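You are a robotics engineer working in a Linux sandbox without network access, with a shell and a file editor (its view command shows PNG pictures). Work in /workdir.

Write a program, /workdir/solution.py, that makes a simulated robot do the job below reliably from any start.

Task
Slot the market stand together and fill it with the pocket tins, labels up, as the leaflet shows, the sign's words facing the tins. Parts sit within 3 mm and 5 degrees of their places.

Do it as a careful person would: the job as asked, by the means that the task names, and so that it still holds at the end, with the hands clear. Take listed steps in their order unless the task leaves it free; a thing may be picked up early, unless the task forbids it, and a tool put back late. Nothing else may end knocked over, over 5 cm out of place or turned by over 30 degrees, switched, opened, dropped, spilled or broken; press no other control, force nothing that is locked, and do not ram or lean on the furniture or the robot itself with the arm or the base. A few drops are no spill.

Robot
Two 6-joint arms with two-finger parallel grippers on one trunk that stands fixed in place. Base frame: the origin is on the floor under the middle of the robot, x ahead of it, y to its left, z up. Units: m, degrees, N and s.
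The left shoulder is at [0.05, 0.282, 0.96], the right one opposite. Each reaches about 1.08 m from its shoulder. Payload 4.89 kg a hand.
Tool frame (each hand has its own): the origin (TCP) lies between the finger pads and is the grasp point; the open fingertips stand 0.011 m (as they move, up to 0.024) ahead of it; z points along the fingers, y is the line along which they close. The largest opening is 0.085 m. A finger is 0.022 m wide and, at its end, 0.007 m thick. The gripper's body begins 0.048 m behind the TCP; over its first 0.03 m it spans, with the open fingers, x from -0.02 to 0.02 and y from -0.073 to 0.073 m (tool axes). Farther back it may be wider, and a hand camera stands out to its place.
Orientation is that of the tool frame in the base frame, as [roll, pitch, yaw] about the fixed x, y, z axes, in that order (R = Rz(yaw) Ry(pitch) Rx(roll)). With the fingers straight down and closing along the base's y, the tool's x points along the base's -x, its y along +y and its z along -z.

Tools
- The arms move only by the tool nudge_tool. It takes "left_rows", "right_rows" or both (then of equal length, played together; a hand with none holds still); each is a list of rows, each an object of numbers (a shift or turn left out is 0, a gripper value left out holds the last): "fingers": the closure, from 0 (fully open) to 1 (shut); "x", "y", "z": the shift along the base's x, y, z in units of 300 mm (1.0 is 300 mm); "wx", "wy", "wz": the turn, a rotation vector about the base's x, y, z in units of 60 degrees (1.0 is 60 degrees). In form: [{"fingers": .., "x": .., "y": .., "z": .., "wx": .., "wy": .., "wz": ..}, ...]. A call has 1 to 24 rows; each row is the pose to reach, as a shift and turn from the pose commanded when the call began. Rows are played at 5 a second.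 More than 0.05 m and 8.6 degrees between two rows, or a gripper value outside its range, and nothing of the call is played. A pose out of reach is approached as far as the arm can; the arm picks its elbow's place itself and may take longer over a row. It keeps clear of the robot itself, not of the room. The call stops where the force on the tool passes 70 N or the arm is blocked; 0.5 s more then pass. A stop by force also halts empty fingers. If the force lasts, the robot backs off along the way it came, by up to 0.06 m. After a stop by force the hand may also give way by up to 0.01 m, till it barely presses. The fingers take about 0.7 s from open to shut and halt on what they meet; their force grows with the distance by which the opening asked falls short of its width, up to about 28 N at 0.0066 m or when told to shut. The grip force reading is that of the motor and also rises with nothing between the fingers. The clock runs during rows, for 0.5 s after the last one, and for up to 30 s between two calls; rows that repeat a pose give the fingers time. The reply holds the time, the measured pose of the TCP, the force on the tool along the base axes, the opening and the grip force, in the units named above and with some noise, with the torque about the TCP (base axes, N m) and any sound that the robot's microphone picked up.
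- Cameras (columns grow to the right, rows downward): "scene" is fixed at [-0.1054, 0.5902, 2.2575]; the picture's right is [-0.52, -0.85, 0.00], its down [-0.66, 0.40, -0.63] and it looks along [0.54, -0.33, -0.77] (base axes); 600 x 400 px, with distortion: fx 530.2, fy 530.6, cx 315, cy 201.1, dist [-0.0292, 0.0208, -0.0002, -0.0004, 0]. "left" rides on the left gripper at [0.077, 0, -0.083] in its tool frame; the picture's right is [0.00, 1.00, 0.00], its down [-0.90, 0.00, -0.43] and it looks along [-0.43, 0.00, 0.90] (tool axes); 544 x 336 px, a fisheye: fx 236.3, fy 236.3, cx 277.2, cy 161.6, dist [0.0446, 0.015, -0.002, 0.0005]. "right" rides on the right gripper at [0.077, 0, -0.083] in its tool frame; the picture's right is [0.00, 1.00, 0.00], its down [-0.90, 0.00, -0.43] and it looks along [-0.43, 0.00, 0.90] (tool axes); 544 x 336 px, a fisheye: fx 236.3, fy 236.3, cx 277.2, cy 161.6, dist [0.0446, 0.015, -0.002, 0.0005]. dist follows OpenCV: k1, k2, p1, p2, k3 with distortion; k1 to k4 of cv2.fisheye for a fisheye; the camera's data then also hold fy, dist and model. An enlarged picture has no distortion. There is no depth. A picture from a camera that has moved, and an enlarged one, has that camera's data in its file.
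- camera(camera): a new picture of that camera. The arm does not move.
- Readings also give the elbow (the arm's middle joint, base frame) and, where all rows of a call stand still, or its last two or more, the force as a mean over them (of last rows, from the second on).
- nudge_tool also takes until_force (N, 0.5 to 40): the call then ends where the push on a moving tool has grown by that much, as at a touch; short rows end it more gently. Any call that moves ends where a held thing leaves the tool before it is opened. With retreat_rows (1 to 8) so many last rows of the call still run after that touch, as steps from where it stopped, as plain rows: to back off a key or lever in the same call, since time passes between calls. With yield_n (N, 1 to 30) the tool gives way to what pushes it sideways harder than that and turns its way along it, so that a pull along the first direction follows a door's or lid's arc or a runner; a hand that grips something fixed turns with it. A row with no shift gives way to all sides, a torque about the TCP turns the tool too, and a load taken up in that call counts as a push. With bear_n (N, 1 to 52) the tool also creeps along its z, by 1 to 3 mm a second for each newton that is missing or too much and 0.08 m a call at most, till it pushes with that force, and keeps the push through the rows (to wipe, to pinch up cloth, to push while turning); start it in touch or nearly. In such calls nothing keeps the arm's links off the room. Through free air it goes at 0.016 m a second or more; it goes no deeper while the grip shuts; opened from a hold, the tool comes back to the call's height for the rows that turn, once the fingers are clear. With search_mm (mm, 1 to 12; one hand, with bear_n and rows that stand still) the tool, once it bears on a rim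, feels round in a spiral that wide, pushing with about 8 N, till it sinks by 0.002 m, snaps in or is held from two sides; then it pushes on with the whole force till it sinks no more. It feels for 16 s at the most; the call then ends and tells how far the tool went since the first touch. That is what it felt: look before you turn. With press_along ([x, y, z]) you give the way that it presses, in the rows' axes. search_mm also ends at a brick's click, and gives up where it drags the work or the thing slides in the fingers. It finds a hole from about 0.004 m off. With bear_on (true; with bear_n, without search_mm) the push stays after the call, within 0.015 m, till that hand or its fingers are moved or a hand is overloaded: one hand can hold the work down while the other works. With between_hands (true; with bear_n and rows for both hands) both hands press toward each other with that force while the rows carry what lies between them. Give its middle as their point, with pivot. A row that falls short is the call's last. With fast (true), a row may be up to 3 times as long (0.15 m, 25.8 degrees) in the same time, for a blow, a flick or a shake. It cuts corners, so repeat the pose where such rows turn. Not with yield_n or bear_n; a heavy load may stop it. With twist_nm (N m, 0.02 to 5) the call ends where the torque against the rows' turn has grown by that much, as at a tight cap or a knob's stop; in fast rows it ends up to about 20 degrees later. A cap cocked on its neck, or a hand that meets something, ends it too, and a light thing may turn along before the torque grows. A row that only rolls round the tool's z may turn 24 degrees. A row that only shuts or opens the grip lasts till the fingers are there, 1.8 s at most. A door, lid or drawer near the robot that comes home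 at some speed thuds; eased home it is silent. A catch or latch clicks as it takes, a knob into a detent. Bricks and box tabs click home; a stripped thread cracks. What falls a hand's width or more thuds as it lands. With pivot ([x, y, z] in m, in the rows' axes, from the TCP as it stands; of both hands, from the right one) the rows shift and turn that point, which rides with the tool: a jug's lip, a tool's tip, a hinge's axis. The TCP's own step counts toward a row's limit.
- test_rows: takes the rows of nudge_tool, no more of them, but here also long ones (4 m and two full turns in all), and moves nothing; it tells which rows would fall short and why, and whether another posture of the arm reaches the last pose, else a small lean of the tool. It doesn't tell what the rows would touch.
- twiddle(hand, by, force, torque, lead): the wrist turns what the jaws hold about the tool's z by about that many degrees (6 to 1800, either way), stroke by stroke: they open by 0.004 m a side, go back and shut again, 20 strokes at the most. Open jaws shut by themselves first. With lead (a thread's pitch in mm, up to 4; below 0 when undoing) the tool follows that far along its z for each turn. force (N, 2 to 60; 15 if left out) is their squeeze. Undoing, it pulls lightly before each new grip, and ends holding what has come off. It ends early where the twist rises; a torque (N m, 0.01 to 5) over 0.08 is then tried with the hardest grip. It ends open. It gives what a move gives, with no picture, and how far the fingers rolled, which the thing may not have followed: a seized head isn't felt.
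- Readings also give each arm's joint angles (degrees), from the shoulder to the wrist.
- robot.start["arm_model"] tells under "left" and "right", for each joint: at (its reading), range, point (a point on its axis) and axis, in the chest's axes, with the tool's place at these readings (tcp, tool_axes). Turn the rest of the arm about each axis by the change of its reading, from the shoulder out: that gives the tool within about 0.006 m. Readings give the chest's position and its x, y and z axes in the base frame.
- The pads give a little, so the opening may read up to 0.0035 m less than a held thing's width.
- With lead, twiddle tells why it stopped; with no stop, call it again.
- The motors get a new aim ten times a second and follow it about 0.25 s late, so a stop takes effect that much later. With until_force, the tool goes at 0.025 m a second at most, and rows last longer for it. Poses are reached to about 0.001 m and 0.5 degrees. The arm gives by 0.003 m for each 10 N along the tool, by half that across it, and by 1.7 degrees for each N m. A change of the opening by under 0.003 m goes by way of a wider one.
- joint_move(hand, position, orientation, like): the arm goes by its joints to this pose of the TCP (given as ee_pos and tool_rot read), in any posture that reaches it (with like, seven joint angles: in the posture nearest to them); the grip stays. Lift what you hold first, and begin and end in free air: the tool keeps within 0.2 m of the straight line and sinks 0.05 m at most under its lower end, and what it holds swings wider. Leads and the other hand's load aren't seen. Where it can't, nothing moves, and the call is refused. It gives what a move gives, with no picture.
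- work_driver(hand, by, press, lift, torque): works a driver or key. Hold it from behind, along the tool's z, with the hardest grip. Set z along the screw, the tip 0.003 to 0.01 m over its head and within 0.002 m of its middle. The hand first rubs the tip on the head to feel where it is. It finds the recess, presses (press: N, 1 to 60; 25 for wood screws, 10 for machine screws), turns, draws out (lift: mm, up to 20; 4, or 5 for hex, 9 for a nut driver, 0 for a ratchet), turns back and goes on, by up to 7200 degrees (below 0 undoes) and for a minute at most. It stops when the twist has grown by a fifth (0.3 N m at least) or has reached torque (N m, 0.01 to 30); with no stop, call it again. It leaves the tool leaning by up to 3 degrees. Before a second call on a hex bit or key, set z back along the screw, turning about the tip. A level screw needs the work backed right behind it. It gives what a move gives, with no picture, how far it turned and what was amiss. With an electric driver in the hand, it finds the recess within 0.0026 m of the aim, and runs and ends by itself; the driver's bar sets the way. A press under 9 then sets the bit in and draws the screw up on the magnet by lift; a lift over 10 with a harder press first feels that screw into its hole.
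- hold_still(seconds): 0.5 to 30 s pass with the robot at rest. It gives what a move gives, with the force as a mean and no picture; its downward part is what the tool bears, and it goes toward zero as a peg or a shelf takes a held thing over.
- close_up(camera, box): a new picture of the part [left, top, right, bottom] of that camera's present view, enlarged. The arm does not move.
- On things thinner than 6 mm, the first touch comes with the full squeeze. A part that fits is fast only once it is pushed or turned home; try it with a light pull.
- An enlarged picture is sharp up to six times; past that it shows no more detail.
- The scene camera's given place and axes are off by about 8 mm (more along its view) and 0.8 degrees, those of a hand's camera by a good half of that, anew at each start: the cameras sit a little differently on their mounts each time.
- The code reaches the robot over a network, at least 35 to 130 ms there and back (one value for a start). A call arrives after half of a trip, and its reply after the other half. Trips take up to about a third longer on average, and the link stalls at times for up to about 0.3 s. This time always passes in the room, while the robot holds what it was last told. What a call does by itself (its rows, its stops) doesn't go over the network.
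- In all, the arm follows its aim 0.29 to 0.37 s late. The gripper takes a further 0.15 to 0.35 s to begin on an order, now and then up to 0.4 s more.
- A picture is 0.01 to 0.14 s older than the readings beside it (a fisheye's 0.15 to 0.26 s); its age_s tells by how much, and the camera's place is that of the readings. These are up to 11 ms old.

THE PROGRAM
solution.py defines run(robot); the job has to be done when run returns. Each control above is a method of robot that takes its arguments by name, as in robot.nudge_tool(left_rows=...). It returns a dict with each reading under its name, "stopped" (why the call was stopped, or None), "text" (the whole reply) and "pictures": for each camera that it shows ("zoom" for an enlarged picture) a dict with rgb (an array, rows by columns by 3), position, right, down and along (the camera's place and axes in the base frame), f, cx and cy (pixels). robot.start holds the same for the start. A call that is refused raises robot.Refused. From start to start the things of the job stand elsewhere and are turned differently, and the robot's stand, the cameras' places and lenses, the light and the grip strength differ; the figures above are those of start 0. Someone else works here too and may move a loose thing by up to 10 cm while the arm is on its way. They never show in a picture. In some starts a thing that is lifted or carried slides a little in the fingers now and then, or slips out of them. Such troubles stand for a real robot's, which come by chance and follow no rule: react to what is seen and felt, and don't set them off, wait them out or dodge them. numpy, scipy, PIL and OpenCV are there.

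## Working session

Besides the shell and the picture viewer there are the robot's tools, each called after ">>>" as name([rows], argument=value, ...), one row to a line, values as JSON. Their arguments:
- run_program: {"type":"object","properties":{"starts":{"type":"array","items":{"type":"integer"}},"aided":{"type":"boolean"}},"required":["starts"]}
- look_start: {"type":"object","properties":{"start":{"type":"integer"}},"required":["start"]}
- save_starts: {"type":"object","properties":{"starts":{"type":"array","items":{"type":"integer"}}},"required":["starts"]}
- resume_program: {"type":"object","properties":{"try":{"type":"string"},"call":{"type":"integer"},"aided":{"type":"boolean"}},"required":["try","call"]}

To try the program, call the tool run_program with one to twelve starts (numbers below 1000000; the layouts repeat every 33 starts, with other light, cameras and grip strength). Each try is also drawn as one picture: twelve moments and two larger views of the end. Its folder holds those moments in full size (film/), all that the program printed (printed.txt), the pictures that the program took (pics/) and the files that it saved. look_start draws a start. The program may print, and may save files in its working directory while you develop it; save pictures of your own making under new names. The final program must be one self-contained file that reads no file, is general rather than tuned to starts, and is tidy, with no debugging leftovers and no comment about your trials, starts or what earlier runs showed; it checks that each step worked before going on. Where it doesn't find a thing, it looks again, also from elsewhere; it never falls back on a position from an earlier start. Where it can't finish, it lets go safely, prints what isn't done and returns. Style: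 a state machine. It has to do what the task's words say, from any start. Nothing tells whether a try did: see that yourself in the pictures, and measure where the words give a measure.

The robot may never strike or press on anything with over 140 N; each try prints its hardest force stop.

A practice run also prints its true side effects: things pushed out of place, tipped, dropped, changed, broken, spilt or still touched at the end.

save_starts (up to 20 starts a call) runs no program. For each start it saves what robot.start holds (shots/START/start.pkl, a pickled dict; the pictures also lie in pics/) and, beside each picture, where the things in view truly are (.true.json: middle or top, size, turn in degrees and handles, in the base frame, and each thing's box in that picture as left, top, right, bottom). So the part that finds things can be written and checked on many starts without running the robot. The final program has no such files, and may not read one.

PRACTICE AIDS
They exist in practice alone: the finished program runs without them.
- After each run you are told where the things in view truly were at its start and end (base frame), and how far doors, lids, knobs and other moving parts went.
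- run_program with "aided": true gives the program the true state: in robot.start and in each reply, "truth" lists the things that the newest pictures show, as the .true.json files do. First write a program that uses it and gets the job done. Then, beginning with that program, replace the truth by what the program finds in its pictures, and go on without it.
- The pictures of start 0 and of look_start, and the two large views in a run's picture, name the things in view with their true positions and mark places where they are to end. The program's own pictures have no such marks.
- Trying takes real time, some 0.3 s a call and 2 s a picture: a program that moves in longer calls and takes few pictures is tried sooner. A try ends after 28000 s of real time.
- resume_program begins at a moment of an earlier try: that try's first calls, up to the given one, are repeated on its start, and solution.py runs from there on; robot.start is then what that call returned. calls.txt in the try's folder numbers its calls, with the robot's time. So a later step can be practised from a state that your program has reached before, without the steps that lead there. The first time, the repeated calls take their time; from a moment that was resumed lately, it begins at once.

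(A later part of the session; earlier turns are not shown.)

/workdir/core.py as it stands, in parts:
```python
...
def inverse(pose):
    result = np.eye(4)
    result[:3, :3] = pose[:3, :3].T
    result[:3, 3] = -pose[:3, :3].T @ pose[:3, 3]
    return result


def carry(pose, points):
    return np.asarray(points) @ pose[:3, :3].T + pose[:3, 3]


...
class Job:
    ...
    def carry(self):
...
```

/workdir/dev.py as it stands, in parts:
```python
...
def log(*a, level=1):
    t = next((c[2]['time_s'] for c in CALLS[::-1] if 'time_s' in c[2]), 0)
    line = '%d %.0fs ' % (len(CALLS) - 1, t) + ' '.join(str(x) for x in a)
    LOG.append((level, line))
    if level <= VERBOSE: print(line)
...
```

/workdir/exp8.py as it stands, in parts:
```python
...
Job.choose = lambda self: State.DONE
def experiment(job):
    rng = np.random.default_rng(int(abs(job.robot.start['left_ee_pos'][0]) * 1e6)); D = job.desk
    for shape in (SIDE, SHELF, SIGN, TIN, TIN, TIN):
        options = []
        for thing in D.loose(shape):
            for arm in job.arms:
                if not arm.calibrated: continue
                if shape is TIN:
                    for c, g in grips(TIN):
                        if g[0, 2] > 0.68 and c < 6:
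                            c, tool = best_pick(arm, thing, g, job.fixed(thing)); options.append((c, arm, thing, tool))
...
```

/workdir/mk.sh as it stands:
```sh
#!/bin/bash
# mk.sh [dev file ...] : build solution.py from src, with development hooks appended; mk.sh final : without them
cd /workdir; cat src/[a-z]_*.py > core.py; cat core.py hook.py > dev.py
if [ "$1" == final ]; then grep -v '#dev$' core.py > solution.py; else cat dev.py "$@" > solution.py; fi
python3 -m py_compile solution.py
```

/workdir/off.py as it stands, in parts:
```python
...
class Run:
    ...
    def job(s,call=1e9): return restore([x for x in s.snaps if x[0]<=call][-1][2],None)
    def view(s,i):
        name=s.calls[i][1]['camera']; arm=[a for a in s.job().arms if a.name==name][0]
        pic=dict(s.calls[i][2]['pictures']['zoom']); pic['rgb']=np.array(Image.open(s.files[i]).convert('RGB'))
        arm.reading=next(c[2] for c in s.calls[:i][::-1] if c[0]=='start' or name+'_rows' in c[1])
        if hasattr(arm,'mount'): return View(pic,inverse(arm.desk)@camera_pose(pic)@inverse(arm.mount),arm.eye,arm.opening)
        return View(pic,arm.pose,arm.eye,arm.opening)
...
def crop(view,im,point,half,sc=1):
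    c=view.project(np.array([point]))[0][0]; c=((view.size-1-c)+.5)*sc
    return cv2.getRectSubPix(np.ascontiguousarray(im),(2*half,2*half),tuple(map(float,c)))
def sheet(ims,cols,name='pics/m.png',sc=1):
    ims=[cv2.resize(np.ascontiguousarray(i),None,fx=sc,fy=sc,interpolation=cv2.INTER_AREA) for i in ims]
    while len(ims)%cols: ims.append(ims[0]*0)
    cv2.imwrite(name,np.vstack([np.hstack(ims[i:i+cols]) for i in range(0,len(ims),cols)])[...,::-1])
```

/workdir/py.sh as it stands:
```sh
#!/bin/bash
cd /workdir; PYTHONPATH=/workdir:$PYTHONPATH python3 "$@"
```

>>> run_program(starts=[200,201,202,204,205,207])

```text
start 200: the program ran to its end; ended at 176 s after 77 calls; force stops 0; side effects: none; picture: runs/028_start200/film.png
truly, at the start (base frame, m): stand plinth middle [0.838, 0.002, 0.751], turned -90.0 degrees; stepped side middle [0.84, -0.37, 0.825], turned -90.0 degrees; stepped side middle [0.84, -0.422, 0.825], turned -90.0 degrees; tin shelf middle [0.817, 0.409, 0.762], turned 0.0 degrees; calendula pocket tin middle [0.653, -0.406, 0.749], turned -76.0 degrees; calendula pocket tin middle [0.743, -0.269, 0.758], turned 45.0 degrees; calendula pocket tin middle [0.917, -0.192, 0.758], turned -16.0 degrees; tin shelf middle [0.817, 0.331, 0.762], turned 0.0 degrees; comfrey pocket tin middle [0.644, -0.082, 0.749], turned -146.0 degrees; comfrey pocket tin middle [0.836, -0.312, 0.758], turned 47.0 degrees; comfrey pocket tin middle [0.917, -0.252, 0.758], turned 84.0 degrees; tin shelf middle [0.817, 0.253, 0.762], turned 0.0 degrees; lavender pocket tin middle [0.832, -0.221, 0.758], turned 23.0 degrees; lavender pocket tin middle [0.666, 0.0, 0.749], turned 140.0 degrees; lavender pocket tin middle [0.647, -0.256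, 0.749], turned 146.0 degrees; green sign middle [0.817, 0.183, 0.78], turned 0.0 degrees
truly, at the end (base frame, m): stand plinth middle [0.838, 0.002, 0.751], turned -90.0 degrees; stepped side middle [0.84, -0.37, 0.825], turned -90.0 degrees; stepped side middle [0.84, -0.422, 0.825], turned -90.0 degrees; tin shelf middle [0.817, 0.409, 0.762], turned 0.0 degrees; calendula pocket tin middle [0.653, -0.406, 0.749], turned -76.0 degrees; calendula pocket tin middle [0.751, -0.272, 0.758], turned -96.0 degrees; calendula pocket tin middle [0.917, -0.192, 0.758], turned -16.0 degrees; tin shelf middle [0.817, 0.331, 0.762], turned 0.0 degrees; comfrey pocket tin middle [0.654, -0.044, 0.76], turned 164.0 degrees; comfrey pocket tin middle [0.836, -0.312, 0.758], turned 47.0 degrees; comfrey pocket tin middle [0.917, -0.252, 0.758], turned 84.0 degrees; tin shelf middle [0.817, 0.253, 0.762], turned 0.0 degrees; lavender pocket tin middle [0.832, -0.221, 0.758], turned 23.0 degrees; lavender pocket tin middle [0.663, 0.002, 0.749], turned 136.0 degrees; lavender pocket tin middle [0.647, -0.256, 0.749], turned 146.0 degrees; green sign middle [0.817, 0.183, 0.78], turned 0.0 degrees
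47 109s DROP tin [-107.7 -271.8   51.3] [-179.8   59.8   -1.7]
70 163s DROP tin [-154.4  -56.3   74.4] [-179.7   60.   118.5]
77 175s cpu 30 s

start 201: the program ran to its end; ended at 205 s after 96 calls; force stops 0; side effects: stand tin orange1 on the floor; picture: runs/028_start201/film.png
truly, at the start (base frame, m): stand plinth middle [0.838, 0.002, 0.751], turned -90.0 degrees; stepped side middle [0.837, -0.357, 0.825], turned -90.0 degrees; stepped side middle [0.837, -0.409, 0.825], turned -90.0 degrees; tin shelf middle [0.806, 0.401, 0.762], turned 8.0 degrees; calendula pocket tin middle [0.767, -0.298, 0.758], turned 128.0 degrees; calendula pocket tin middle [0.658, -0.23, 0.749], turned -57.0 degrees; calendula pocket tin middle [0.913, -0.179, 0.758], turned -16.0 degrees; tin shelf middle [0.817, 0.324, 0.762], turned 8.0 degrees; comfrey pocket tin middle [0.67, 0.004, 0.749], turned -175.0 degrees; comfrey pocket tin middle [0.681, -0.124, 0.749], turned 177.0 degrees; comfrey pocket tin middle [0.913, -0.239, 0.758], turned 84.0 degrees; tin shelf middle [0.827, 0.247, 0.762], turned 8.0 degrees; lavender pocket tin middle [0.765, -0.208, 0.758], turned -112.0 degrees; lavender pocket tin middle [0.657, -0.342, 0.749], turned 27.0 degrees; lavender pocket tin middle [0.913, -0.299, 0.758], turned -176.0 degrees; green sign middle [0.836, 0.177, 0.78], turned 8.0 degrees
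truly, at the end (base frame, m): stand plinth middle [0.838, 0.002, 0.751], turned -90.0 degrees; stepped side middle [0.837, -0.357, 0.825], turned -90.0 degrees; stepped side middle [0.837, -0.409, 0.825], turned -90.0 degrees; tin shelf middle [0.806, 0.401, 0.762], turned 8.0 degrees; calendula pocket tin middle [0.756, -0.307, 0.758], turned 48.0 degrees; calendula pocket tin middle [0.091, -0.237, 0.02], turned -175.0 degrees; calendula pocket tin middle [0.913, -0.179, 0.758], turned -16.0 degrees; tin shelf middle [0.817, 0.324, 0.762], turned 8.0 degrees; comfrey pocket tin middle [0.67, 0.004, 0.749], turned -175.0 degrees; comfrey pocket tin middle [0.681, -0.124, 0.749], turned 177.0 degrees; comfrey pocket tin middle [0.913, -0.239, 0.758], turned 84.0 degrees; tin shelf middle [0.827, 0.247, 0.762], turned 8.0 degrees; lavender pocket tin middle [0.749, -0.164, 0.769], turned 115.0 degrees; lavender pocket tin middle [0.657, -0.342, 0.749], turned 27.0 degrees; lavender pocket tin middle [0.913, -0.299, 0.758], turned -176.0 degrees; green sign middle [0.836, 0.177, 0.78], turned 8.0 degrees
48 108s DROP tin [-107.4 -302.1   59. ] [179.5  60.   -3.6]
69 152s DROP tin [-112.3 -245.5   70.6] [-179.9   60.1  -29.4]
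88 190s DROP tin [-110.8 -223.2   49.9] [-179.9   60.   -27.4]
96 204s cpu 31 s

start 202: the program ran to its end; ended at 170 s after 79 calls; force stops 0; side effects: none; picture: runs/028_start202/film.png
truly, at the start (base frame, m): stand plinth middle [0.838, -0.048, 0.751], turned -90.0 degrees; stepped side middle [0.837, -0.418, 0.825], turned -90.0 degrees; stepped side middle [0.837, -0.47, 0.825], turned -90.0 degrees; tin shelf middle [0.824, 0.335, 0.762], turned -3.0 degrees; calendula pocket tin middle [0.659, -0.036, 0.749], turned -77.0 degrees; calendula pocket tin middle [0.713, -0.373, 0.758], turned 120.0 degrees; calendula pocket tin middle [0.913, -0.24, 0.758], turned -16.0 degrees; tin shelf middle [0.82, 0.257, 0.762], turned -3.0 degrees; comfrey pocket tin middle [0.753, -0.24, 0.758], turned 10.0 degrees; comfrey pocket tin middle [0.833, -0.36, 0.758], turned 47.0 degrees; comfrey pocket tin middle [1.011, -0.361, 0.749], turned -67.0 degrees; tin shelf middle [0.816, 0.18, 0.762], turned -3.0 degrees; lavender pocket tin middle [0.833, -0.24, 0.758], turned 110.0 degrees; lavender pocket tin middle [0.661, -0.242, 0.749], turned 110.0 degrees; lavender pocket tin middle [0.672, -0.136, 0.749], turned -64.0 degrees; green sign middle [0.813, 0.11, 0.78], turned -3.0 degrees
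truly, at the end (base frame, m): stand plinth middle [0.838, -0.048, 0.751], turned -90.0 degrees; stepped side middle [0.837, -0.418, 0.825], turned -90.0 degrees; stepped side middle [0.837, -0.47, 0.825], turned -90.0 degrees; tin shelf middle [0.824, 0.335, 0.762], turned -3.0 degrees; calendula pocket tin middle [0.659, -0.036, 0.749], turned -77.0 degrees; calendula pocket tin middle [0.713, -0.373, 0.758], turned 120.0 degrees; calendula pocket tin middle [0.913, -0.24, 0.758], turned -16.0 degrees; tin shelf middle [0.82, 0.257, 0.762], turned -3.0 degrees; comfrey pocket tin middle [0.754, -0.24, 0.758], turned 10.0 degrees; comfrey pocket tin middle [0.833, -0.36, 0.758], turned 47.0 degrees; comfrey pocket tin middle [1.011, -0.361, 0.749], turned -67.0 degrees; tin shelf middle [0.816, 0.18, 0.762], turned -3.0 degrees; lavender pocket tin middle [0.672, -0.243, 0.749], turned -102.0 degrees; lavender pocket tin middle [0.786, -0.188, 0.749], turned -166.0 degrees; lavender pocket tin middle [0.672, -0.136, 0.749], turned -64.0 degrees; green sign middle [0.813, 0.11, 0.78], turned -3.0 degrees
52 117s DROP tin [-111.8 -208.5   46.5] [-179.9   60.   -29.3]
71 155s DROP tin [-111.1 -209.5   54.2] [179.7  59.9 -29.3]
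79 170s cpu 30 s

start 204: the program ran to its end; ended at 159 s after 75 calls; force stops 0; side effects: stand tin orange1 on the floor; picture: runs/028_start204/film.png
truly, at the start (base frame, m): stand plinth middle [0.838, 0.002, 0.751], turned -90.0 degrees; stepped side middle [0.823, -0.365, 0.825], turned -92.0 degrees; stepped side middle [0.822, -0.417, 0.825], turned -92.0 degrees; tin shelf middle [0.823, 0.411, 0.762], turned -2.0 degrees; calendula pocket tin middle [0.823, -0.247, 0.758], turned -92.0 degrees; calendula pocket tin middle [0.727, -0.243, 0.758], turned 69.0 degrees; calendula pocket tin middle [0.904, -0.189, 0.758], turned -18.0 degrees; tin shelf middle [0.82, 0.333, 0.762], turned -2.0 degrees; comfrey pocket tin middle [0.67, -0.311, 0.754], turned -126.0 degrees; comfrey pocket tin middle [0.821, -0.307, 0.758], turned 45.0 degrees; comfrey pocket tin middle [0.903, -0.249, 0.758], turned 82.0 degrees; tin shelf middle [0.817, 0.255, 0.762], turned -2.0 degrees; lavender pocket tin middle [0.77, -0.179, 0.758], turned -86.0 degrees; lavender pocket tin middle [0.673, -0.173, 0.754], turned -19.0 degrees; lavender pocket tin middle [0.901, -0.309, 0.758], turned -178.0 degrees; green sign middle [0.815, 0.185, 0.78], turned -2.0 degrees
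truly, at the end (base frame, m): stand plinth middle [0.838, 0.002, 0.751], turned -90.0 degrees; stepped side middle [0.823, -0.365, 0.825], turned -92.0 degrees; stepped side middle [0.822, -0.417, 0.825], turned -92.0 degrees; tin shelf middle [0.823, 0.411, 0.762], turned -2.0 degrees; calendula pocket tin middle [0.823, -0.247, 0.758], turned -92.0 degrees; calendula pocket tin middle [0.453, -0.563, 0.009], turned 147.0 degrees; calendula pocket tin middle [0.904, -0.189, 0.758], turned -18.0 degrees; tin shelf middle [0.82, 0.333, 0.762], turned -2.0 degrees; comfrey pocket tin middle [0.67, -0.311, 0.754], turned -126.0 degrees; comfrey pocket tin middle [0.821, -0.307, 0.758], turned 45.0 degrees; comfrey pocket tin middle [0.903, -0.249, 0.758], turned 82.0 degrees; tin shelf middle [0.817, 0.255, 0.762], turned -2.0 degrees; lavender pocket tin middle [0.771, -0.18, 0.758], turned -85.0 degrees; lavender pocket tin middle [0.748, -0.136, 0.759], turned -169.0 degrees; lavender pocket tin middle [0.901, -0.309, 0.758], turned -178.0 degrees; green sign middle [0.815, 0.185, 0.78], turned -2.0 degrees
52 113s DROP tin [-110.2 -260.    73.5] [179.8  60.3 -29.5]
72 154s DROP tin [-109.6 -172.6   65.9] [179.7  59.9   2.3]
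74 157s HALTED the rows fell short
75 158s HALTED the rows fell short
75 158s cpu 28 s

start 205: the program ran to its end; ended at 141 s after 62 calls; force stops 0; side effects: none; picture: runs/028_start205/film.png
truly, at the start (base frame, m): stand plinth middle [0.838, -0.048, 0.751], turned -90.0 degrees; stepped side middle [0.837, -0.418, 0.825], turned -90.0 degrees; stepped side middle [0.837, -0.47, 0.825], turned -90.0 degrees; tin shelf middle [0.833, 0.356, 0.762], turned 0.0 degrees; calendula pocket tin middle [0.752, -0.34, 0.758], turned -131.0 degrees; calendula pocket tin middle [0.639, -0.344, 0.749], turned -80.0 degrees; calendula pocket tin middle [0.664, -0.18, 0.749], turned 60.0 degrees; tin shelf middle [0.833, 0.278, 0.762], turned 0.0 degrees; comfrey pocket tin middle [0.793, -0.22, 0.758], turned 118.0 degrees; comfrey pocket tin middle [0.833, -0.36, 0.758], turned 47.0 degrees; comfrey pocket tin middle [0.913, -0.3, 0.758], turned 84.0 degrees; tin shelf middle [0.833, 0.2, 0.762], turned 0.0 degrees; lavender pocket tin middle [0.654, -0.258, 0.749], turned 147.0 degrees; lavender pocket tin middle [0.692, -0.437, 0.757], turned 61.0 degrees; lavender pocket tin middle [1.01, -0.405, 0.749], turned 5.0 degrees; green sign middle [0.833, 0.13, 0.78], turned 0.0 degrees
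truly, at the end (base frame, m): stand plinth middle [0.838, -0.048, 0.751], turned -90.0 degrees; stepped side middle [0.837, -0.418, 0.825], turned -90.0 degrees; stepped side middle [0.837, -0.47, 0.825], turned -90.0 degrees; tin shelf middle [0.833, 0.356, 0.762], turned 0.0 degrees; calendula pocket tin middle [0.752, -0.34, 0.758], turned -131.0 degrees; calendula pocket tin middle [0.639, -0.344, 0.749], turned -80.0 degrees; calendula pocket tin middle [0.664, -0.18, 0.749], turned 60.0 degrees; tin shelf middle [0.833, 0.278, 0.762], turned 0.0 degrees; comfrey pocket tin middle [0.793, -0.22, 0.758], turned 118.0 degrees; comfrey pocket tin middle [0.833, -0.36, 0.758], turned 47.0 degrees; comfrey pocket tin middle [0.913, -0.3, 0.758], turned 84.0 degrees; tin shelf middle [0.833, 0.2, 0.762], turned 0.0 degrees; lavender pocket tin middle [0.654, -0.258, 0.749], turned 147.0 degrees; lavender pocket tin middle [0.675, -0.576, 0.749], turned -23.0 degrees; lavender pocket tin middle [1.01, -0.405, 0.749], turned 5.0 degrees; green sign middle [0.833, 0.13, 0.78], turned 0.0 degrees
54 127s DROP tin [-117.8 -412.    66.3] [-179.7   60.2  -46.4]
62 141s cpu 29 s

start 207: the program ran to its end; ended at 135 s after 61 calls; force stops 0; side effects: none; picture: runs/028_start207/film.png
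truly, at the start (base frame, m): stand plinth middle [0.838, 0.002, 0.751], turned -90.0 degrees; stepped side middle [0.837, -0.368, 0.825], turned -90.0 degrees; stepped side middle [0.837, -0.42, 0.825], turned -90.0 degrees; tin shelf middle [0.804, 0.41, 0.762], turned 8.0 degrees; calendula pocket tin middle [0.65, -0.004, 0.749], turned -72.0 degrees; calendula pocket tin middle [0.689, -0.355, 0.756], turned 166.0 degrees; calendula pocket tin middle [0.913, -0.19, 0.758], turned -16.0 degrees; tin shelf middle [0.815, 0.333, 0.762], turned 8.0 degrees; comfrey pocket tin middle [0.651, -0.274, 0.749], turned -98.0 degrees; comfrey pocket tin middle [0.716, -0.16, 0.758], turned 105.0 degrees; comfrey pocket tin middle [0.913, -0.25, 0.758], turned 84.0 degrees; tin shelf middle [0.825, 0.256, 0.762], turned 8.0 degrees; lavender pocket tin middle [0.784, -0.173, 0.758], turned -108.0 degrees; lavender pocket tin middle [0.753, -0.25, 0.758], turned 147.0 degrees; lavender pocket tin middle [0.913, -0.31, 0.758], turned -176.0 degrees; green sign middle [0.835, 0.186, 0.78], turned 8.0 degrees
truly, at the end (base frame, m): stand plinth middle [0.838, 0.002, 0.751], turned -90.0 degrees; stepped side middle [0.837, -0.368, 0.825], turned -90.0 degrees; stepped side middle [0.837, -0.42, 0.825], turned -90.0 degrees; tin shelf middle [0.804, 0.41, 0.762], turned 8.0 degrees; calendula pocket tin middle [0.65, -0.004, 0.749], turned -72.0 degrees; calendula pocket tin middle [0.689, -0.355, 0.756], turned 166.0 degrees; calendula pocket tin middle [0.913, -0.19, 0.758], turned -16.0 degrees; tin shelf middle [0.815, 0.333, 0.762], turned 8.0 degrees; comfrey pocket tin middle [0.749, -0.305, 0.758], turned 26.0 degrees; comfrey pocket tin middle [0.716, -0.16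, 0.758], turned 105.0 degrees; comfrey pocket tin middle [0.913, -0.25, 0.758], turned 84.0 degrees; tin shelf middle [0.825, 0.256, 0.762], turned 8.0 degrees; lavender pocket tin middle [0.784, -0.173, 0.758], turned -108.0 degrees; lavender pocket tin middle [0.753, -0.25, 0.758], turned 147.0 degrees; lavender pocket tin middle [0.913, -0.31, 0.758], turned -176.0 degrees; green sign middle [0.835, 0.186, 0.78], turned 8.0 degrees
51 118s DROP tin [-112.1 -291.2   55.5] [-179.9   60.1  -32.3]
61 135s cpu 28 s
```

```bash
cd /workdir && cat > _v.py <<'EOF'
from off import *
ims=[]
for n in (200,201,202,204):
    r=Run('028_start%d'%n)
    L=[l for l in open(r.dir+'/log.txt') if 'DVIEW' in l]
    for l in L[-3:]:
        i=int(l.split()[-1]); v=r.view(i); ims.append(v.rgb[::-1,::-1]); 
print(ims[0].shape)
sheet(ims,3,sc=0.72)
EOF
./py.sh _v.py
```

```text
(544, 544, 3)
```

View /workdir/pics/m.png

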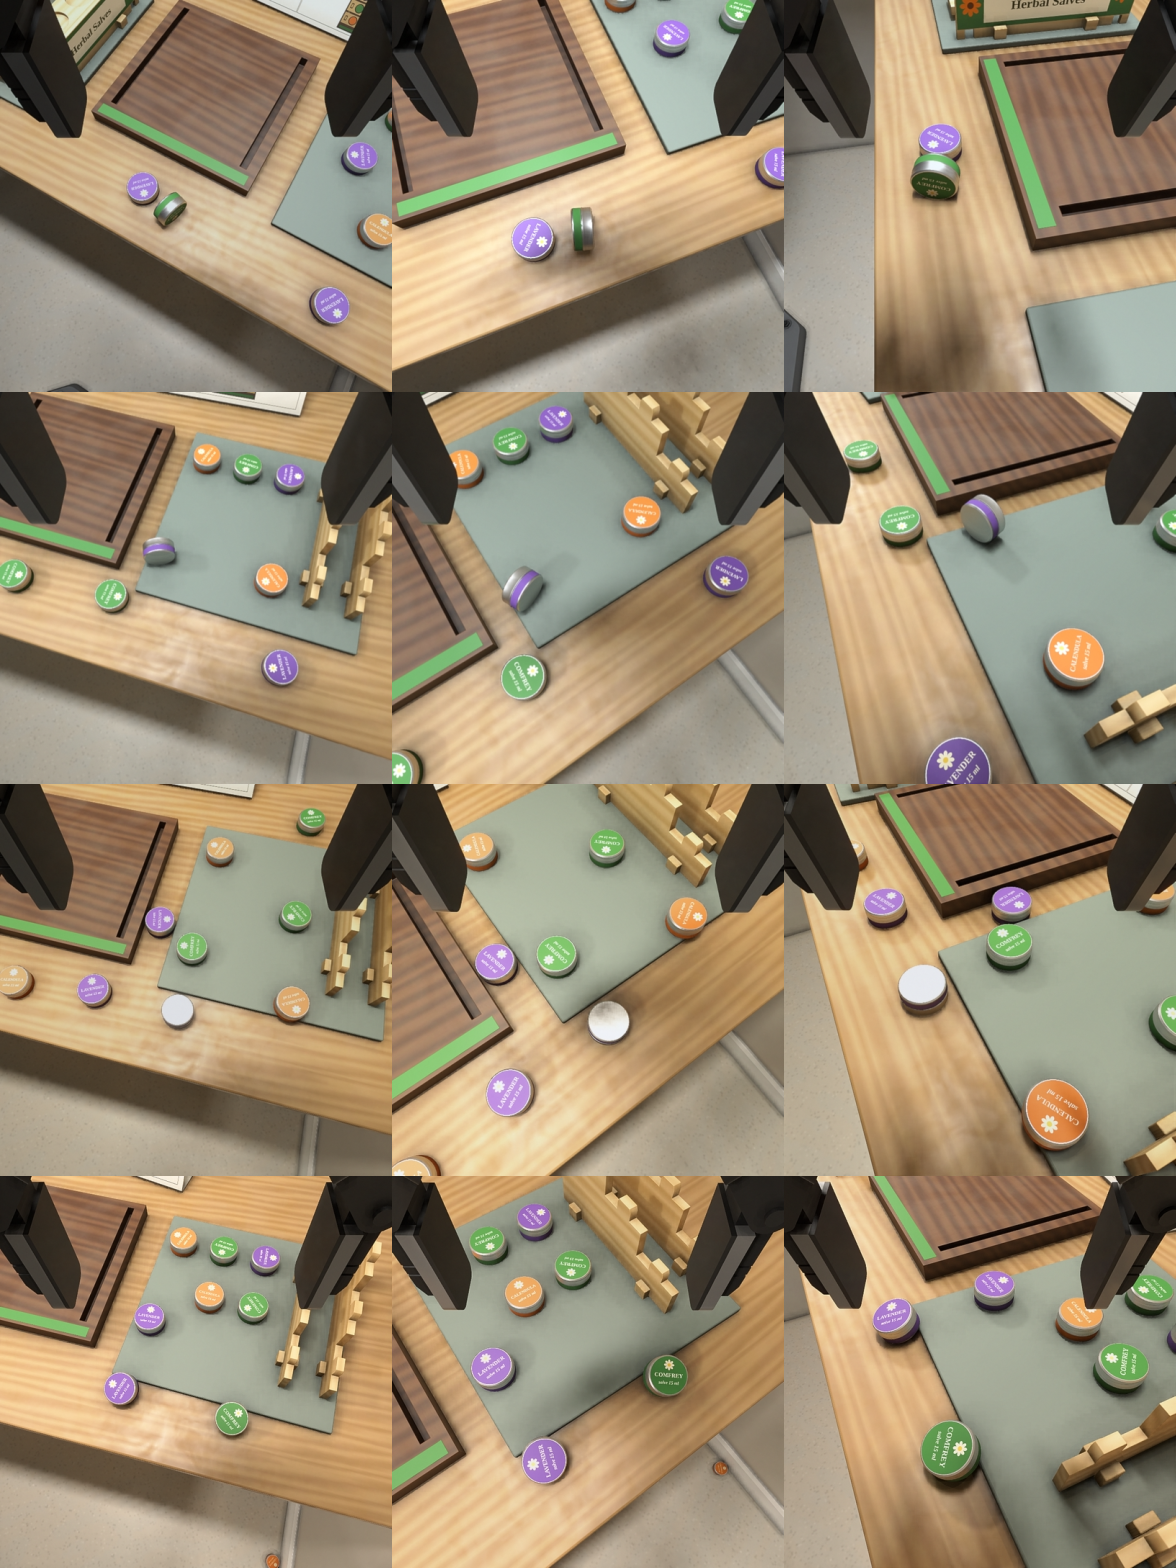

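```bash
cd /workdir && sed -i 's/for shape in (SIDE, SHELF, SIGN, TIN, TIN, TIN):/for shape in (SIDE, SIGN, SHELF, SIDE):/; s/^def experiment(job):/Rest.holds = lambda self, pose: False\ndef experiment(job):/' exp8.py && ./mk.sh exp8.py
```

```text
(no output)
```

>>> run_program(starts=[200,201,202,204,205,207])

```text
start 200: the program ran to its end; ended at 204 s after 98 calls; force stops 0; side effects: none; picture: runs/029_start200/film.png
truly, at the start (base frame, m): stand plinth middle [0.838, 0.002, 0.751], turned -90.0 degrees; stepped side middle [0.84, -0.37, 0.825], turned -90.0 degrees; stepped side middle [0.84, -0.422, 0.825], turned -90.0 degrees; tin shelf middle [0.817, 0.409, 0.762], turned 0.0 degrees; calendula pocket tin middle [0.653, -0.406, 0.749], turned -76.0 degrees; calendula pocket tin middle [0.743, -0.269, 0.758], turned 45.0 degrees; calendula pocket tin middle [0.917, -0.192, 0.758], turned -16.0 degrees; tin shelf middle [0.817, 0.331, 0.762], turned 0.0 degrees; comfrey pocket tin middle [0.644, -0.082, 0.749], turned -146.0 degrees; comfrey pocket tin middle [0.836, -0.312, 0.758], turned 47.0 degrees; comfrey pocket tin middle [0.917, -0.252, 0.758], turned 84.0 degrees; tin shelf middle [0.817, 0.253, 0.762], turned 0.0 degrees; lavender pocket tin middle [0.832, -0.221, 0.758], turned 23.0 degrees; lavender pocket tin middle [0.666, 0.0, 0.749], turned 140.0 degrees; lavender pocket tin middle [0.647, -0.256, 0.749], turned 146.0 degrees; green sign middle [0.817, 0.183, 0.78], turned 0.0 degrees
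truly, at the end (base frame, m): stand plinth middle [0.842, 0.145, 0.751], turned -83.0 degrees; stepped side middle [0.84, -0.185, 0.825], turned -83.0 degrees; stepped side middle [0.841, -0.195, 0.839], turned -84.0 degrees; tin shelf middle [0.794, 0.505, 0.762], turned 5.0 degrees; calendula pocket tin middle [0.653, -0.406, 0.749], turned -76.0 degrees; calendula pocket tin middle [0.736, -0.094, 0.758], turned 52.0 degrees; calendula pocket tin middle [0.9, 0.002, 0.758], turned -10.0 degrees; tin shelf middle [0.811, 0.338, 0.773], turned 21.0 degrees; comfrey pocket tin middle [0.644, -0.082, 0.749], turned -146.0 degrees; comfrey pocket tin middle [0.834, -0.126, 0.758], turned 53.0 degrees; comfrey pocket tin middle [0.907, -0.058, 0.758], turned 89.0 degrees; tin shelf middle [0.809, 0.351, 0.762], turned 5.0 degrees; lavender pocket tin middle [0.819, -0.037, 0.758], turned 30.0 degrees; lavender pocket tin middle [0.664, 0.002, 0.749], turned 147.0 degrees; lavender pocket tin middle [0.647, -0.256, 0.749], turned 146.0 degrees; green sign middle [0.818, 0.279, 0.78], turned 7.0 degrees
38 89s DROP side [  -1.2 -372.2   27.3] [0.3 0.1 0.1]
57 125s DROP sign [-23.  181.2  28.6] [-0.5  0.3  0.2]
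74 157s DROP shelf [-6.7 82.6 67.1] [ 0.3  0.1 67.6]
91 192s DROP side [   5.5 -192.3   32.2] [-0.3 -0.2 -0.1]
98 204s cpu 30 s

start 201: the program ran to its end; ended at 167 s after 82 calls; force stops 0; side effects: none; picture: runs/029_start201/film.png
truly, at the start (base frame, m): stand plinth middle [0.838, 0.002, 0.751], turned -90.0 degrees; stepped side middle [0.837, -0.357, 0.825], turned -90.0 degrees; stepped side middle [0.837, -0.409, 0.825], turned -90.0 degrees; tin shelf middle [0.806, 0.401, 0.762], turned 8.0 degrees; calendula pocket tin middle [0.767, -0.298, 0.758], turned 128.0 degrees; calendula pocket tin middle [0.658, -0.23, 0.749], turned -57.0 degrees; calendula pocket tin middle [0.913, -0.179, 0.758], turned -16.0 degrees; tin shelf middle [0.817, 0.324, 0.762], turned 8.0 degrees; comfrey pocket tin middle [0.67, 0.004, 0.749], turned -175.0 degrees; comfrey pocket tin middle [0.681, -0.124, 0.749], turned 177.0 degrees; comfrey pocket tin middle [0.913, -0.239, 0.758], turned 84.0 degrees; tin shelf middle [0.827, 0.247, 0.762], turned 8.0 degrees; lavender pocket tin middle [0.765, -0.208, 0.758], turned -112.0 degrees; lavender pocket tin middle [0.657, -0.342, 0.749], turned 27.0 degrees; lavender pocket tin middle [0.913, -0.299, 0.758], turned -176.0 degrees; green sign middle [0.836, 0.177, 0.78], turned 8.0 degrees
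truly, at the end (base frame, m): stand plinth middle [0.881, -0.075, 0.751], turned -77.0 degrees; stepped side middle [0.866, -0.429, 0.825], turned -86.0 degrees; stepped side middle [0.872, -0.48, 0.825], turned -86.0 degrees; tin shelf middle [0.742, 0.282, 0.762], turned 29.0 degrees; calendula pocket tin middle [0.794, -0.366, 0.758], turned 130.0 degrees; calendula pocket tin middle [0.658, -0.23, 0.749], turned -57.0 degrees; calendula pocket tin middle [0.931, -0.239, 0.758], turned -11.0 degrees; tin shelf middle [0.78, 0.216, 0.762], turned 29.0 degrees; comfrey pocket tin middle [0.67, 0.004, 0.749], turned -175.0 degrees; comfrey pocket tin middle [0.681, -0.124, 0.749], turned 177.0 degrees; comfrey pocket tin middle [0.935, -0.298, 0.758], turned 89.0 degrees; tin shelf middle [0.836, 0.086, 0.816], turned 61.0 degrees; lavender pocket tin middle [0.787, -0.277, 0.758], turned -108.0 degrees; lavender pocket tin middle [0.657, -0.342, 0.749], turned 27.0 degrees; lavender pocket tin middle [0.94, -0.357, 0.758], turned -172.0 degrees; green sign middle [0.849, 0.092, 0.78], turned 28.0 degrees
39 88s DROP side [   0.3 -357.8   27. ] [ 0.7 -0.1 -0. ]
56 119s DROP sign [ -1.3 175.   27.8] [ 0.  -0.2  7.9]
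72 148s DROP shelf [-0.6  0.4 80.8] [ 0.1 -0.3 90. ]
82 167s cpu 28 s

start 202: the program ran to its end; ended at 195 s after 95 calls; force stops 0; side effects: none; picture: runs/029_start202/film.png
truly, at the start (base frame, m): stand plinth middle [0.838, -0.048, 0.751], turned -90.0 degrees; stepped side middle [0.837, -0.418, 0.825], turned -90.0 degrees; stepped side middle [0.837, -0.47, 0.825], turned -90.0 degrees; tin shelf middle [0.824, 0.335, 0.762], turned -3.0 degrees; calendula pocket tin middle [0.659, -0.036, 0.749], turned -77.0 degrees; calendula pocket tin middle [0.713, -0.373, 0.758], turned 120.0 degrees; calendula pocket tin middle [0.913, -0.24, 0.758], turned -16.0 degrees; tin shelf middle [0.82, 0.257, 0.762], turned -3.0 degrees; comfrey pocket tin middle [0.753, -0.24, 0.758], turned 10.0 degrees; comfrey pocket tin middle [0.833, -0.36, 0.758], turned 47.0 degrees; comfrey pocket tin middle [1.011, -0.361, 0.749], turned -67.0 degrees; tin shelf middle [0.816, 0.18, 0.762], turned -3.0 degrees; lavender pocket tin middle [0.833, -0.24, 0.758], turned 110.0 degrees; lavender pocket tin middle [0.661, -0.242, 0.749], turned 110.0 degrees; lavender pocket tin middle [0.672, -0.136, 0.749], turned -64.0 degrees; green sign middle [0.813, 0.11, 0.78], turned -3.0 degrees
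truly, at the end (base frame, m): stand plinth middle [0.838, -0.048, 0.751], turned -90.0 degrees; stepped side middle [0.836, -0.419, 0.825], turned -90.0 degrees; stepped side middle [0.834, -0.47, 0.825], turned -90.0 degrees; tin shelf middle [0.824, 0.335, 0.762], turned -3.0 degrees; calendula pocket tin middle [0.659, -0.036, 0.749], turned -77.0 degrees; calendula pocket tin middle [0.713, -0.373, 0.758], turned 120.0 degrees; calendula pocket tin middle [0.913, -0.24, 0.758], turned -16.0 degrees; tin shelf middle [0.82, 0.257, 0.762], turned -3.0 degrees; comfrey pocket tin middle [0.753, -0.24, 0.758], turned 10.0 degrees; comfrey pocket tin middle [0.833, -0.36, 0.758], turned 47.0 degrees; comfrey pocket tin middle [1.011, -0.361, 0.749], turned -67.0 degrees; tin shelf middle [0.816, 0.18, 0.762], turned -3.0 degrees; lavender pocket tin middle [0.833, -0.24, 0.758], turned 110.0 degrees; lavender pocket tin middle [0.661, -0.242, 0.749], turned 110.0 degrees; lavender pocket tin middle [0.672, -0.136, 0.749], turned -64.0 degrees; green sign middle [0.813, 0.11, 0.78], turned -3.0 degrees
38 90s DROP side [ -49.2 -419.3   44.4] [0.4 0.2 0.2]
55 122s DROP sign [-26.7 158.3  27.7] [-0.3  0.2 -2.7]
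71 151s DROP shelf [-22.4 209.7  39.7] [  0.2   0.1 -10. ]
88 184s DROP side [  -1.2 -345.1   56.7] [0.3 0.4 0.2]
95 194s cpu 31 s

start 204: the program ran to its end; ended at 188 s after 97 calls; force stops 0; side effects: none; picture: runs/029_start204/film.png
truly, at the start (base frame, m): stand plinth middle [0.838, 0.002, 0.751], turned -90.0 degrees; stepped side middle [0.823, -0.365, 0.825], turned -92.0 degrees; stepped side middle [0.822, -0.417, 0.825], turned -92.0 degrees; tin shelf middle [0.823, 0.411, 0.762], turned -2.0 degrees; calendula pocket tin middle [0.823, -0.247, 0.758], turned -92.0 degrees; calendula pocket tin middle [0.727, -0.243, 0.758], turned 69.0 degrees; calendula pocket tin middle [0.904, -0.189, 0.758], turned -18.0 degrees; tin shelf middle [0.82, 0.333, 0.762], turned -2.0 degrees; comfrey pocket tin middle [0.67, -0.311, 0.754], turned -126.0 degrees; comfrey pocket tin middle [0.821, -0.307, 0.758], turned 45.0 degrees; comfrey pocket tin middle [0.903, -0.249, 0.758], turned 82.0 degrees; tin shelf middle [0.817, 0.255, 0.762], turned -2.0 degrees; lavender pocket tin middle [0.77, -0.179, 0.758], turned -86.0 degrees; lavender pocket tin middle [0.673, -0.173, 0.754], turned -19.0 degrees; lavender pocket tin middle [0.901, -0.309, 0.758], turned -178.0 degrees; green sign middle [0.815, 0.185, 0.78], turned -2.0 degrees
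truly, at the end (base frame, m): stand plinth middle [0.84, -0.001, 0.751], turned -89.0 degrees; stepped side middle [0.846, -0.129, 0.77], turned 86.0 degrees; stepped side middle [0.819, -0.417, 0.825], turned -91.0 degrees; tin shelf middle [0.807, 0.369, 0.762], turned 5.0 degrees; calendula pocket tin middle [0.823, -0.247, 0.758], turned -92.0 degrees; calendula pocket tin middle [0.727, -0.243, 0.758], turned 69.0 degrees; calendula pocket tin middle [0.904, -0.189, 0.758], turned -18.0 degrees; tin shelf middle [0.828, 0.184, 0.773], turned 11.0 degrees; comfrey pocket tin middle [0.67, -0.311, 0.754], turned -126.0 degrees; comfrey pocket tin middle [0.821, -0.307, 0.758], turned 45.0 degrees; comfrey pocket tin middle [0.903, -0.249, 0.758], turned 82.0 degrees; tin shelf middle [0.819, 0.215, 0.762], turned 4.0 degrees; lavender pocket tin middle [0.77, -0.179, 0.758], turned -86.0 degrees; lavender pocket tin middle [0.672, -0.173, 0.754], turned -19.0 degrees; lavender pocket tin middle [0.901, -0.309, 0.758], turned -178.0 degrees; green sign middle [0.826, 0.142, 0.78], turned 6.0 degrees
39 88s DROP side [  -6.  -132.7   31.2] [ 0.2  0.1 -0.7]
56 120s DROP sign [-25.2 184.4  29. ] [ 0.1  0.2 -2.1]
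73 149s DROP shelf [ -8.7 128.3  64. ] [ 0.4  0.  54.6]
90 180s DROP side [ -17.7 -419.    24.2] [-0.3 -0.4 -1.3]
97 188s cpu 28 s

start 205: the program ran to its end; ended at 190 s after 95 calls; force stops 0; side effects: none; picture: runs/029_start205/film.png
truly, at the start (base frame, m): stand plinth middle [0.838, -0.048, 0.751], turned -90.0 degrees; stepped side middle [0.837, -0.418, 0.825], turned -90.0 degrees; stepped side middle [0.837, -0.47, 0.825], turned -90.0 degrees; tin shelf middle [0.833, 0.356, 0.762], turned 0.0 degrees; calendula pocket tin middle [0.752, -0.34, 0.758], turned -131.0 degrees; calendula pocket tin middle [0.639, -0.344, 0.749], turned -80.0 degrees; calendula pocket tin middle [0.664, -0.18, 0.749], turned 60.0 degrees; tin shelf middle [0.833, 0.278, 0.762], turned 0.0 degrees; comfrey pocket tin middle [0.793, -0.22, 0.758], turned 118.0 degrees; comfrey pocket tin middle [0.833, -0.36, 0.758], turned 47.0 degrees; comfrey pocket tin middle [0.913, -0.3, 0.758], turned 84.0 degrees; tin shelf middle [0.833, 0.2, 0.762], turned 0.0 degrees; lavender pocket tin middle [0.654, -0.258, 0.749], turned 147.0 degrees; lavender pocket tin middle [0.692, -0.437, 0.757], turned 61.0 degrees; lavender pocket tin middle [1.01, -0.405, 0.749], turned 5.0 degrees; green sign middle [0.833, 0.13, 0.78], turned 0.0 degrees
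truly, at the end (base frame, m): stand plinth middle [0.838, -0.048, 0.751], turned -90.0 degrees; stepped side middle [0.838, -0.374, 0.825], turned -88.0 degrees; stepped side middle [0.732, -0.553, 0.744], turned -99.0 degrees; tin shelf middle [0.833, 0.357, 0.762], turned 0.0 degrees; calendula pocket tin middle [0.751, -0.308, 0.758], turned -128.0 degrees; calendula pocket tin middle [0.639, -0.344, 0.749], turned -80.0 degrees; calendula pocket tin middle [0.664, -0.18, 0.749], turned 60.0 degrees; tin shelf middle [0.833, 0.278, 0.762], turned 0.0 degrees; comfrey pocket tin middle [0.788, -0.186, 0.758], turned 119.0 degrees; comfrey pocket tin middle [0.833, -0.324, 0.758], turned 49.0 degrees; comfrey pocket tin middle [0.911, -0.263, 0.758], turned 86.0 degrees; tin shelf middle [0.833, 0.2, 0.762], turned 0.0 degrees; lavender pocket tin middle [0.654, -0.258, 0.749], turned 147.0 degrees; lavender pocket tin middle [0.688, -0.41, 0.755], turned 84.0 degrees; lavender pocket tin middle [1.01, -0.405, 0.749], turned 5.0 degrees; green sign middle [0.833, 0.13, 0.78], turned 0.0 degrees
38 88s DROP side [-134.6 -384.8   85.8] [-0.1 -0.3 -0.3]
55 120s DROP sign [ -5.7 178.2  26.6] [-0.3 -0.2 -0. ]
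71 148s DROP shelf [ -6.2 375.7  38.3] [ 0.   0.1 -6.4]
88 179s DROP side [   1.1 -313.7   28.8] [-0.2  0.1 -0.4]
95 190s cpu 31 s

start 207: the program ran to its end; ended at 193 s after 96 calls; force stops 0; side effects: none; picture: runs/029_start207/film.png
truly, at the start (base frame, m): stand plinth middle [0.838, 0.002, 0.751], turned -90.0 degrees; stepped side middle [0.837, -0.368, 0.825], turned -90.0 degrees; stepped side middle [0.837, -0.42, 0.825], turned -90.0 degrees; tin shelf middle [0.804, 0.41, 0.762], turned 8.0 degrees; calendula pocket tin middle [0.65, -0.004, 0.749], turned -72.0 degrees; calendula pocket tin middle [0.689, -0.355, 0.756], turned 166.0 degrees; calendula pocket tin middle [0.913, -0.19, 0.758], turned -16.0 degrees; tin shelf middle [0.815, 0.333, 0.762], turned 8.0 degrees; comfrey pocket tin middle [0.651, -0.274, 0.749], turned -98.0 degrees; comfrey pocket tin middle [0.716, -0.16, 0.758], turned 105.0 degrees; comfrey pocket tin middle [0.913, -0.25, 0.758], turned 84.0 degrees; tin shelf middle [0.825, 0.256, 0.762], turned 8.0 degrees; lavender pocket tin middle [0.784, -0.173, 0.758], turned -108.0 degrees; lavender pocket tin middle [0.753, -0.25, 0.758], turned 147.0 degrees; lavender pocket tin middle [0.913, -0.31, 0.758], turned -176.0 degrees; green sign middle [0.835, 0.186, 0.78], turned 8.0 degrees
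truly, at the end (base frame, m): stand plinth middle [0.824, 0.231, 0.751], turned -85.0 degrees; stepped side middle [0.84, -0.09, 0.825], turned -85.0 degrees; stepped side middle [0.846, -0.104, 0.834], turned -88.0 degrees; tin shelf middle [0.8, 0.592, 0.762], turned 5.0 degrees; calendula pocket tin middle [0.65, -0.004, 0.749], turned -72.0 degrees; calendula pocket tin middle [0.68, -0.3, 0.749], turned -104.0 degrees; calendula pocket tin middle [0.903, 0.088, 0.758], turned -11.0 degrees; tin shelf middle [0.808, 0.513, 0.762], turned 6.0 degrees; comfrey pocket tin middle [0.651, -0.274, 0.749], turned -98.0 degrees; comfrey pocket tin middle [0.699, 0.093, 0.758], turned 100.0 degrees; comfrey pocket tin middle [0.908, 0.028, 0.758], turned 89.0 degrees; tin shelf middle [0.816, 0.435, 0.762], turned 6.0 degrees; lavender pocket tin middle [0.773, 0.087, 0.758], turned -103.0 degrees; lavender pocket tin middle [0.748, 0.013, 0.758], turned 152.0 degrees; lavender pocket tin middle [0.914, -0.031, 0.758], turned -171.0 degrees; green sign middle [0.822, 0.367, 0.78], turned 5.0 degrees
39 90s DROP side [  -0.5 -369.    27.4] [ 0.4 -0.1  0. ]
56 122s DROP sign [ -4.8 185.5  26.9] [-0.1  0.2  7.7]
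72 150s DROP shelf [-38.1 408.9  33.6] [ 0.3 -0.   8. ]
89 182s DROP side [   4.4 -107.8   30.5] [-0.3  0.1  0. ]
96 193s cpu 29 s
```

```bash
cd /workdir && cat > _v.py <<'EOF'
from off import *
ims=[]
for n,ks in ((200,(2,3)),(201,(2,)),(202,(0,3)),(204,(0,2,3)),(205,(0,2,3)),(207,(3,))):
    r=Run('029_start%d'%n)
    L=[l for l in open(r.dir+'/log.txt') if 'DVIEW' in l or 'DROP' in l]
    groups=[]
    for l in L:
        if 'DROP' in l: groups.append([])
        else: groups[-1].append(int(l.split()[-1]))
    print(n,groups)
    for k in ks:
        v=r.view(groups[k][0]); ims.append(cv2.putText(v.rgb[::-1,::-1].copy(),'%d %d'%(n,k),(200,30),0,1,(255,0,0),2))
sheet(ims,4,sc=0.66)
EOF
./py.sh _v.py
```

```text
200 [[41, 43, 45], [60, 62, 64], [77, 79, 81], [94, 96, 98]]
201 [[42, 44, 46], [59, 61, 63], [75, 77, 79]]
202 [[41, 43, 45], [58, 60, 62], [74, 76, 78], [91, 93, 95]]
204 [[42, 44, 46], [59, 61, 63], [76, 78, 80], [93, 95, 97]]
205 [[41, 43, 45], [58, 60, 62], [74, 76, 78], [91, 93, 95]]
207 [[42, 44, 46], [59, 61, 63], [75, 77, 79], [92, 94, 96]]
```

View /workdir/pics/m.png

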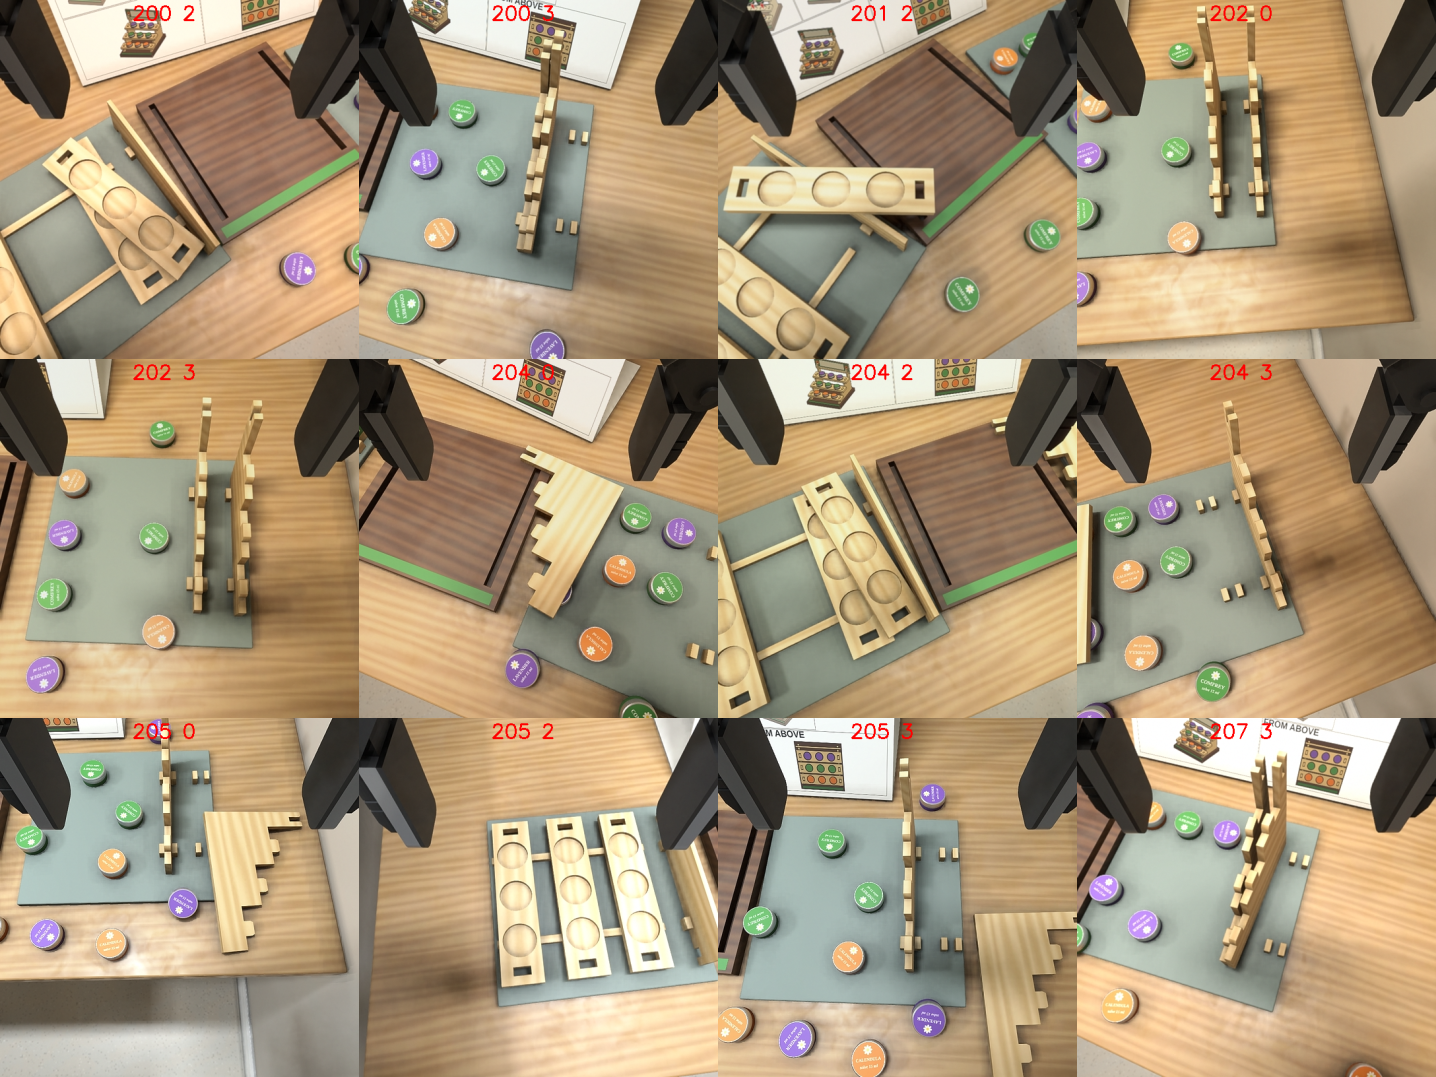

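```bash
cd /workdir && cat > _v.py <<'EOF'
from off import *
ims=[]
for n,c in ((200,(0.654,-0.044,0.76)),(201,(0.749,-0.164,0.769)),(202,(0.672,-0.243,0.749))):
    r=Run('028_start%d'%n); job=r.job()
    L=[int(l.split()[-1]) for l in open(r.dir+'/log.txt') if 'DVIEW' in l]
    for i in L[-3:]:
        v=r.view(i); arm=[a for a in job.arms if a.name==r.calls[i][1]['camera']][0]
        p=carry(inverse(arm.desk),c)
        im=cv2.resize(v.rgb,None,fx=4,fy=4,interpolation=cv2.INTER_CUBIC)[::-1,::-1]
        ims.append(crop(v,im,p,170,4)); print(n,i,p*1e3,v.f/np.linalg.norm(p-v.camera[:3,3]))
sheet(ims,3)
EOF
./py.sh _v.py
```

```text
200 73 [-183.7  -46.3   -1.9] 1143.066769657889
200 75 [-183.7  -46.3   -1.9] 1488.8352541119582
200 77 [-183.7  -46.3   -1.9] 1645.788064953005
201 92 [ -91.7 -164.5    6.6] 1096.0917662834029
201 94 [ -91.7 -164.5    6.6] 1457.58242858285
201 96 [ -91.7 -164.5    6.6] 1507.719027326423
202 75 [-165.5 -194.9  -13.7] 1130.647714924768
202 77 [-165.5 -194.9  -13.7] 1446.5564071298684
202 79 [-165.5 -194.9  -13.7] 1655.3318277129406
```

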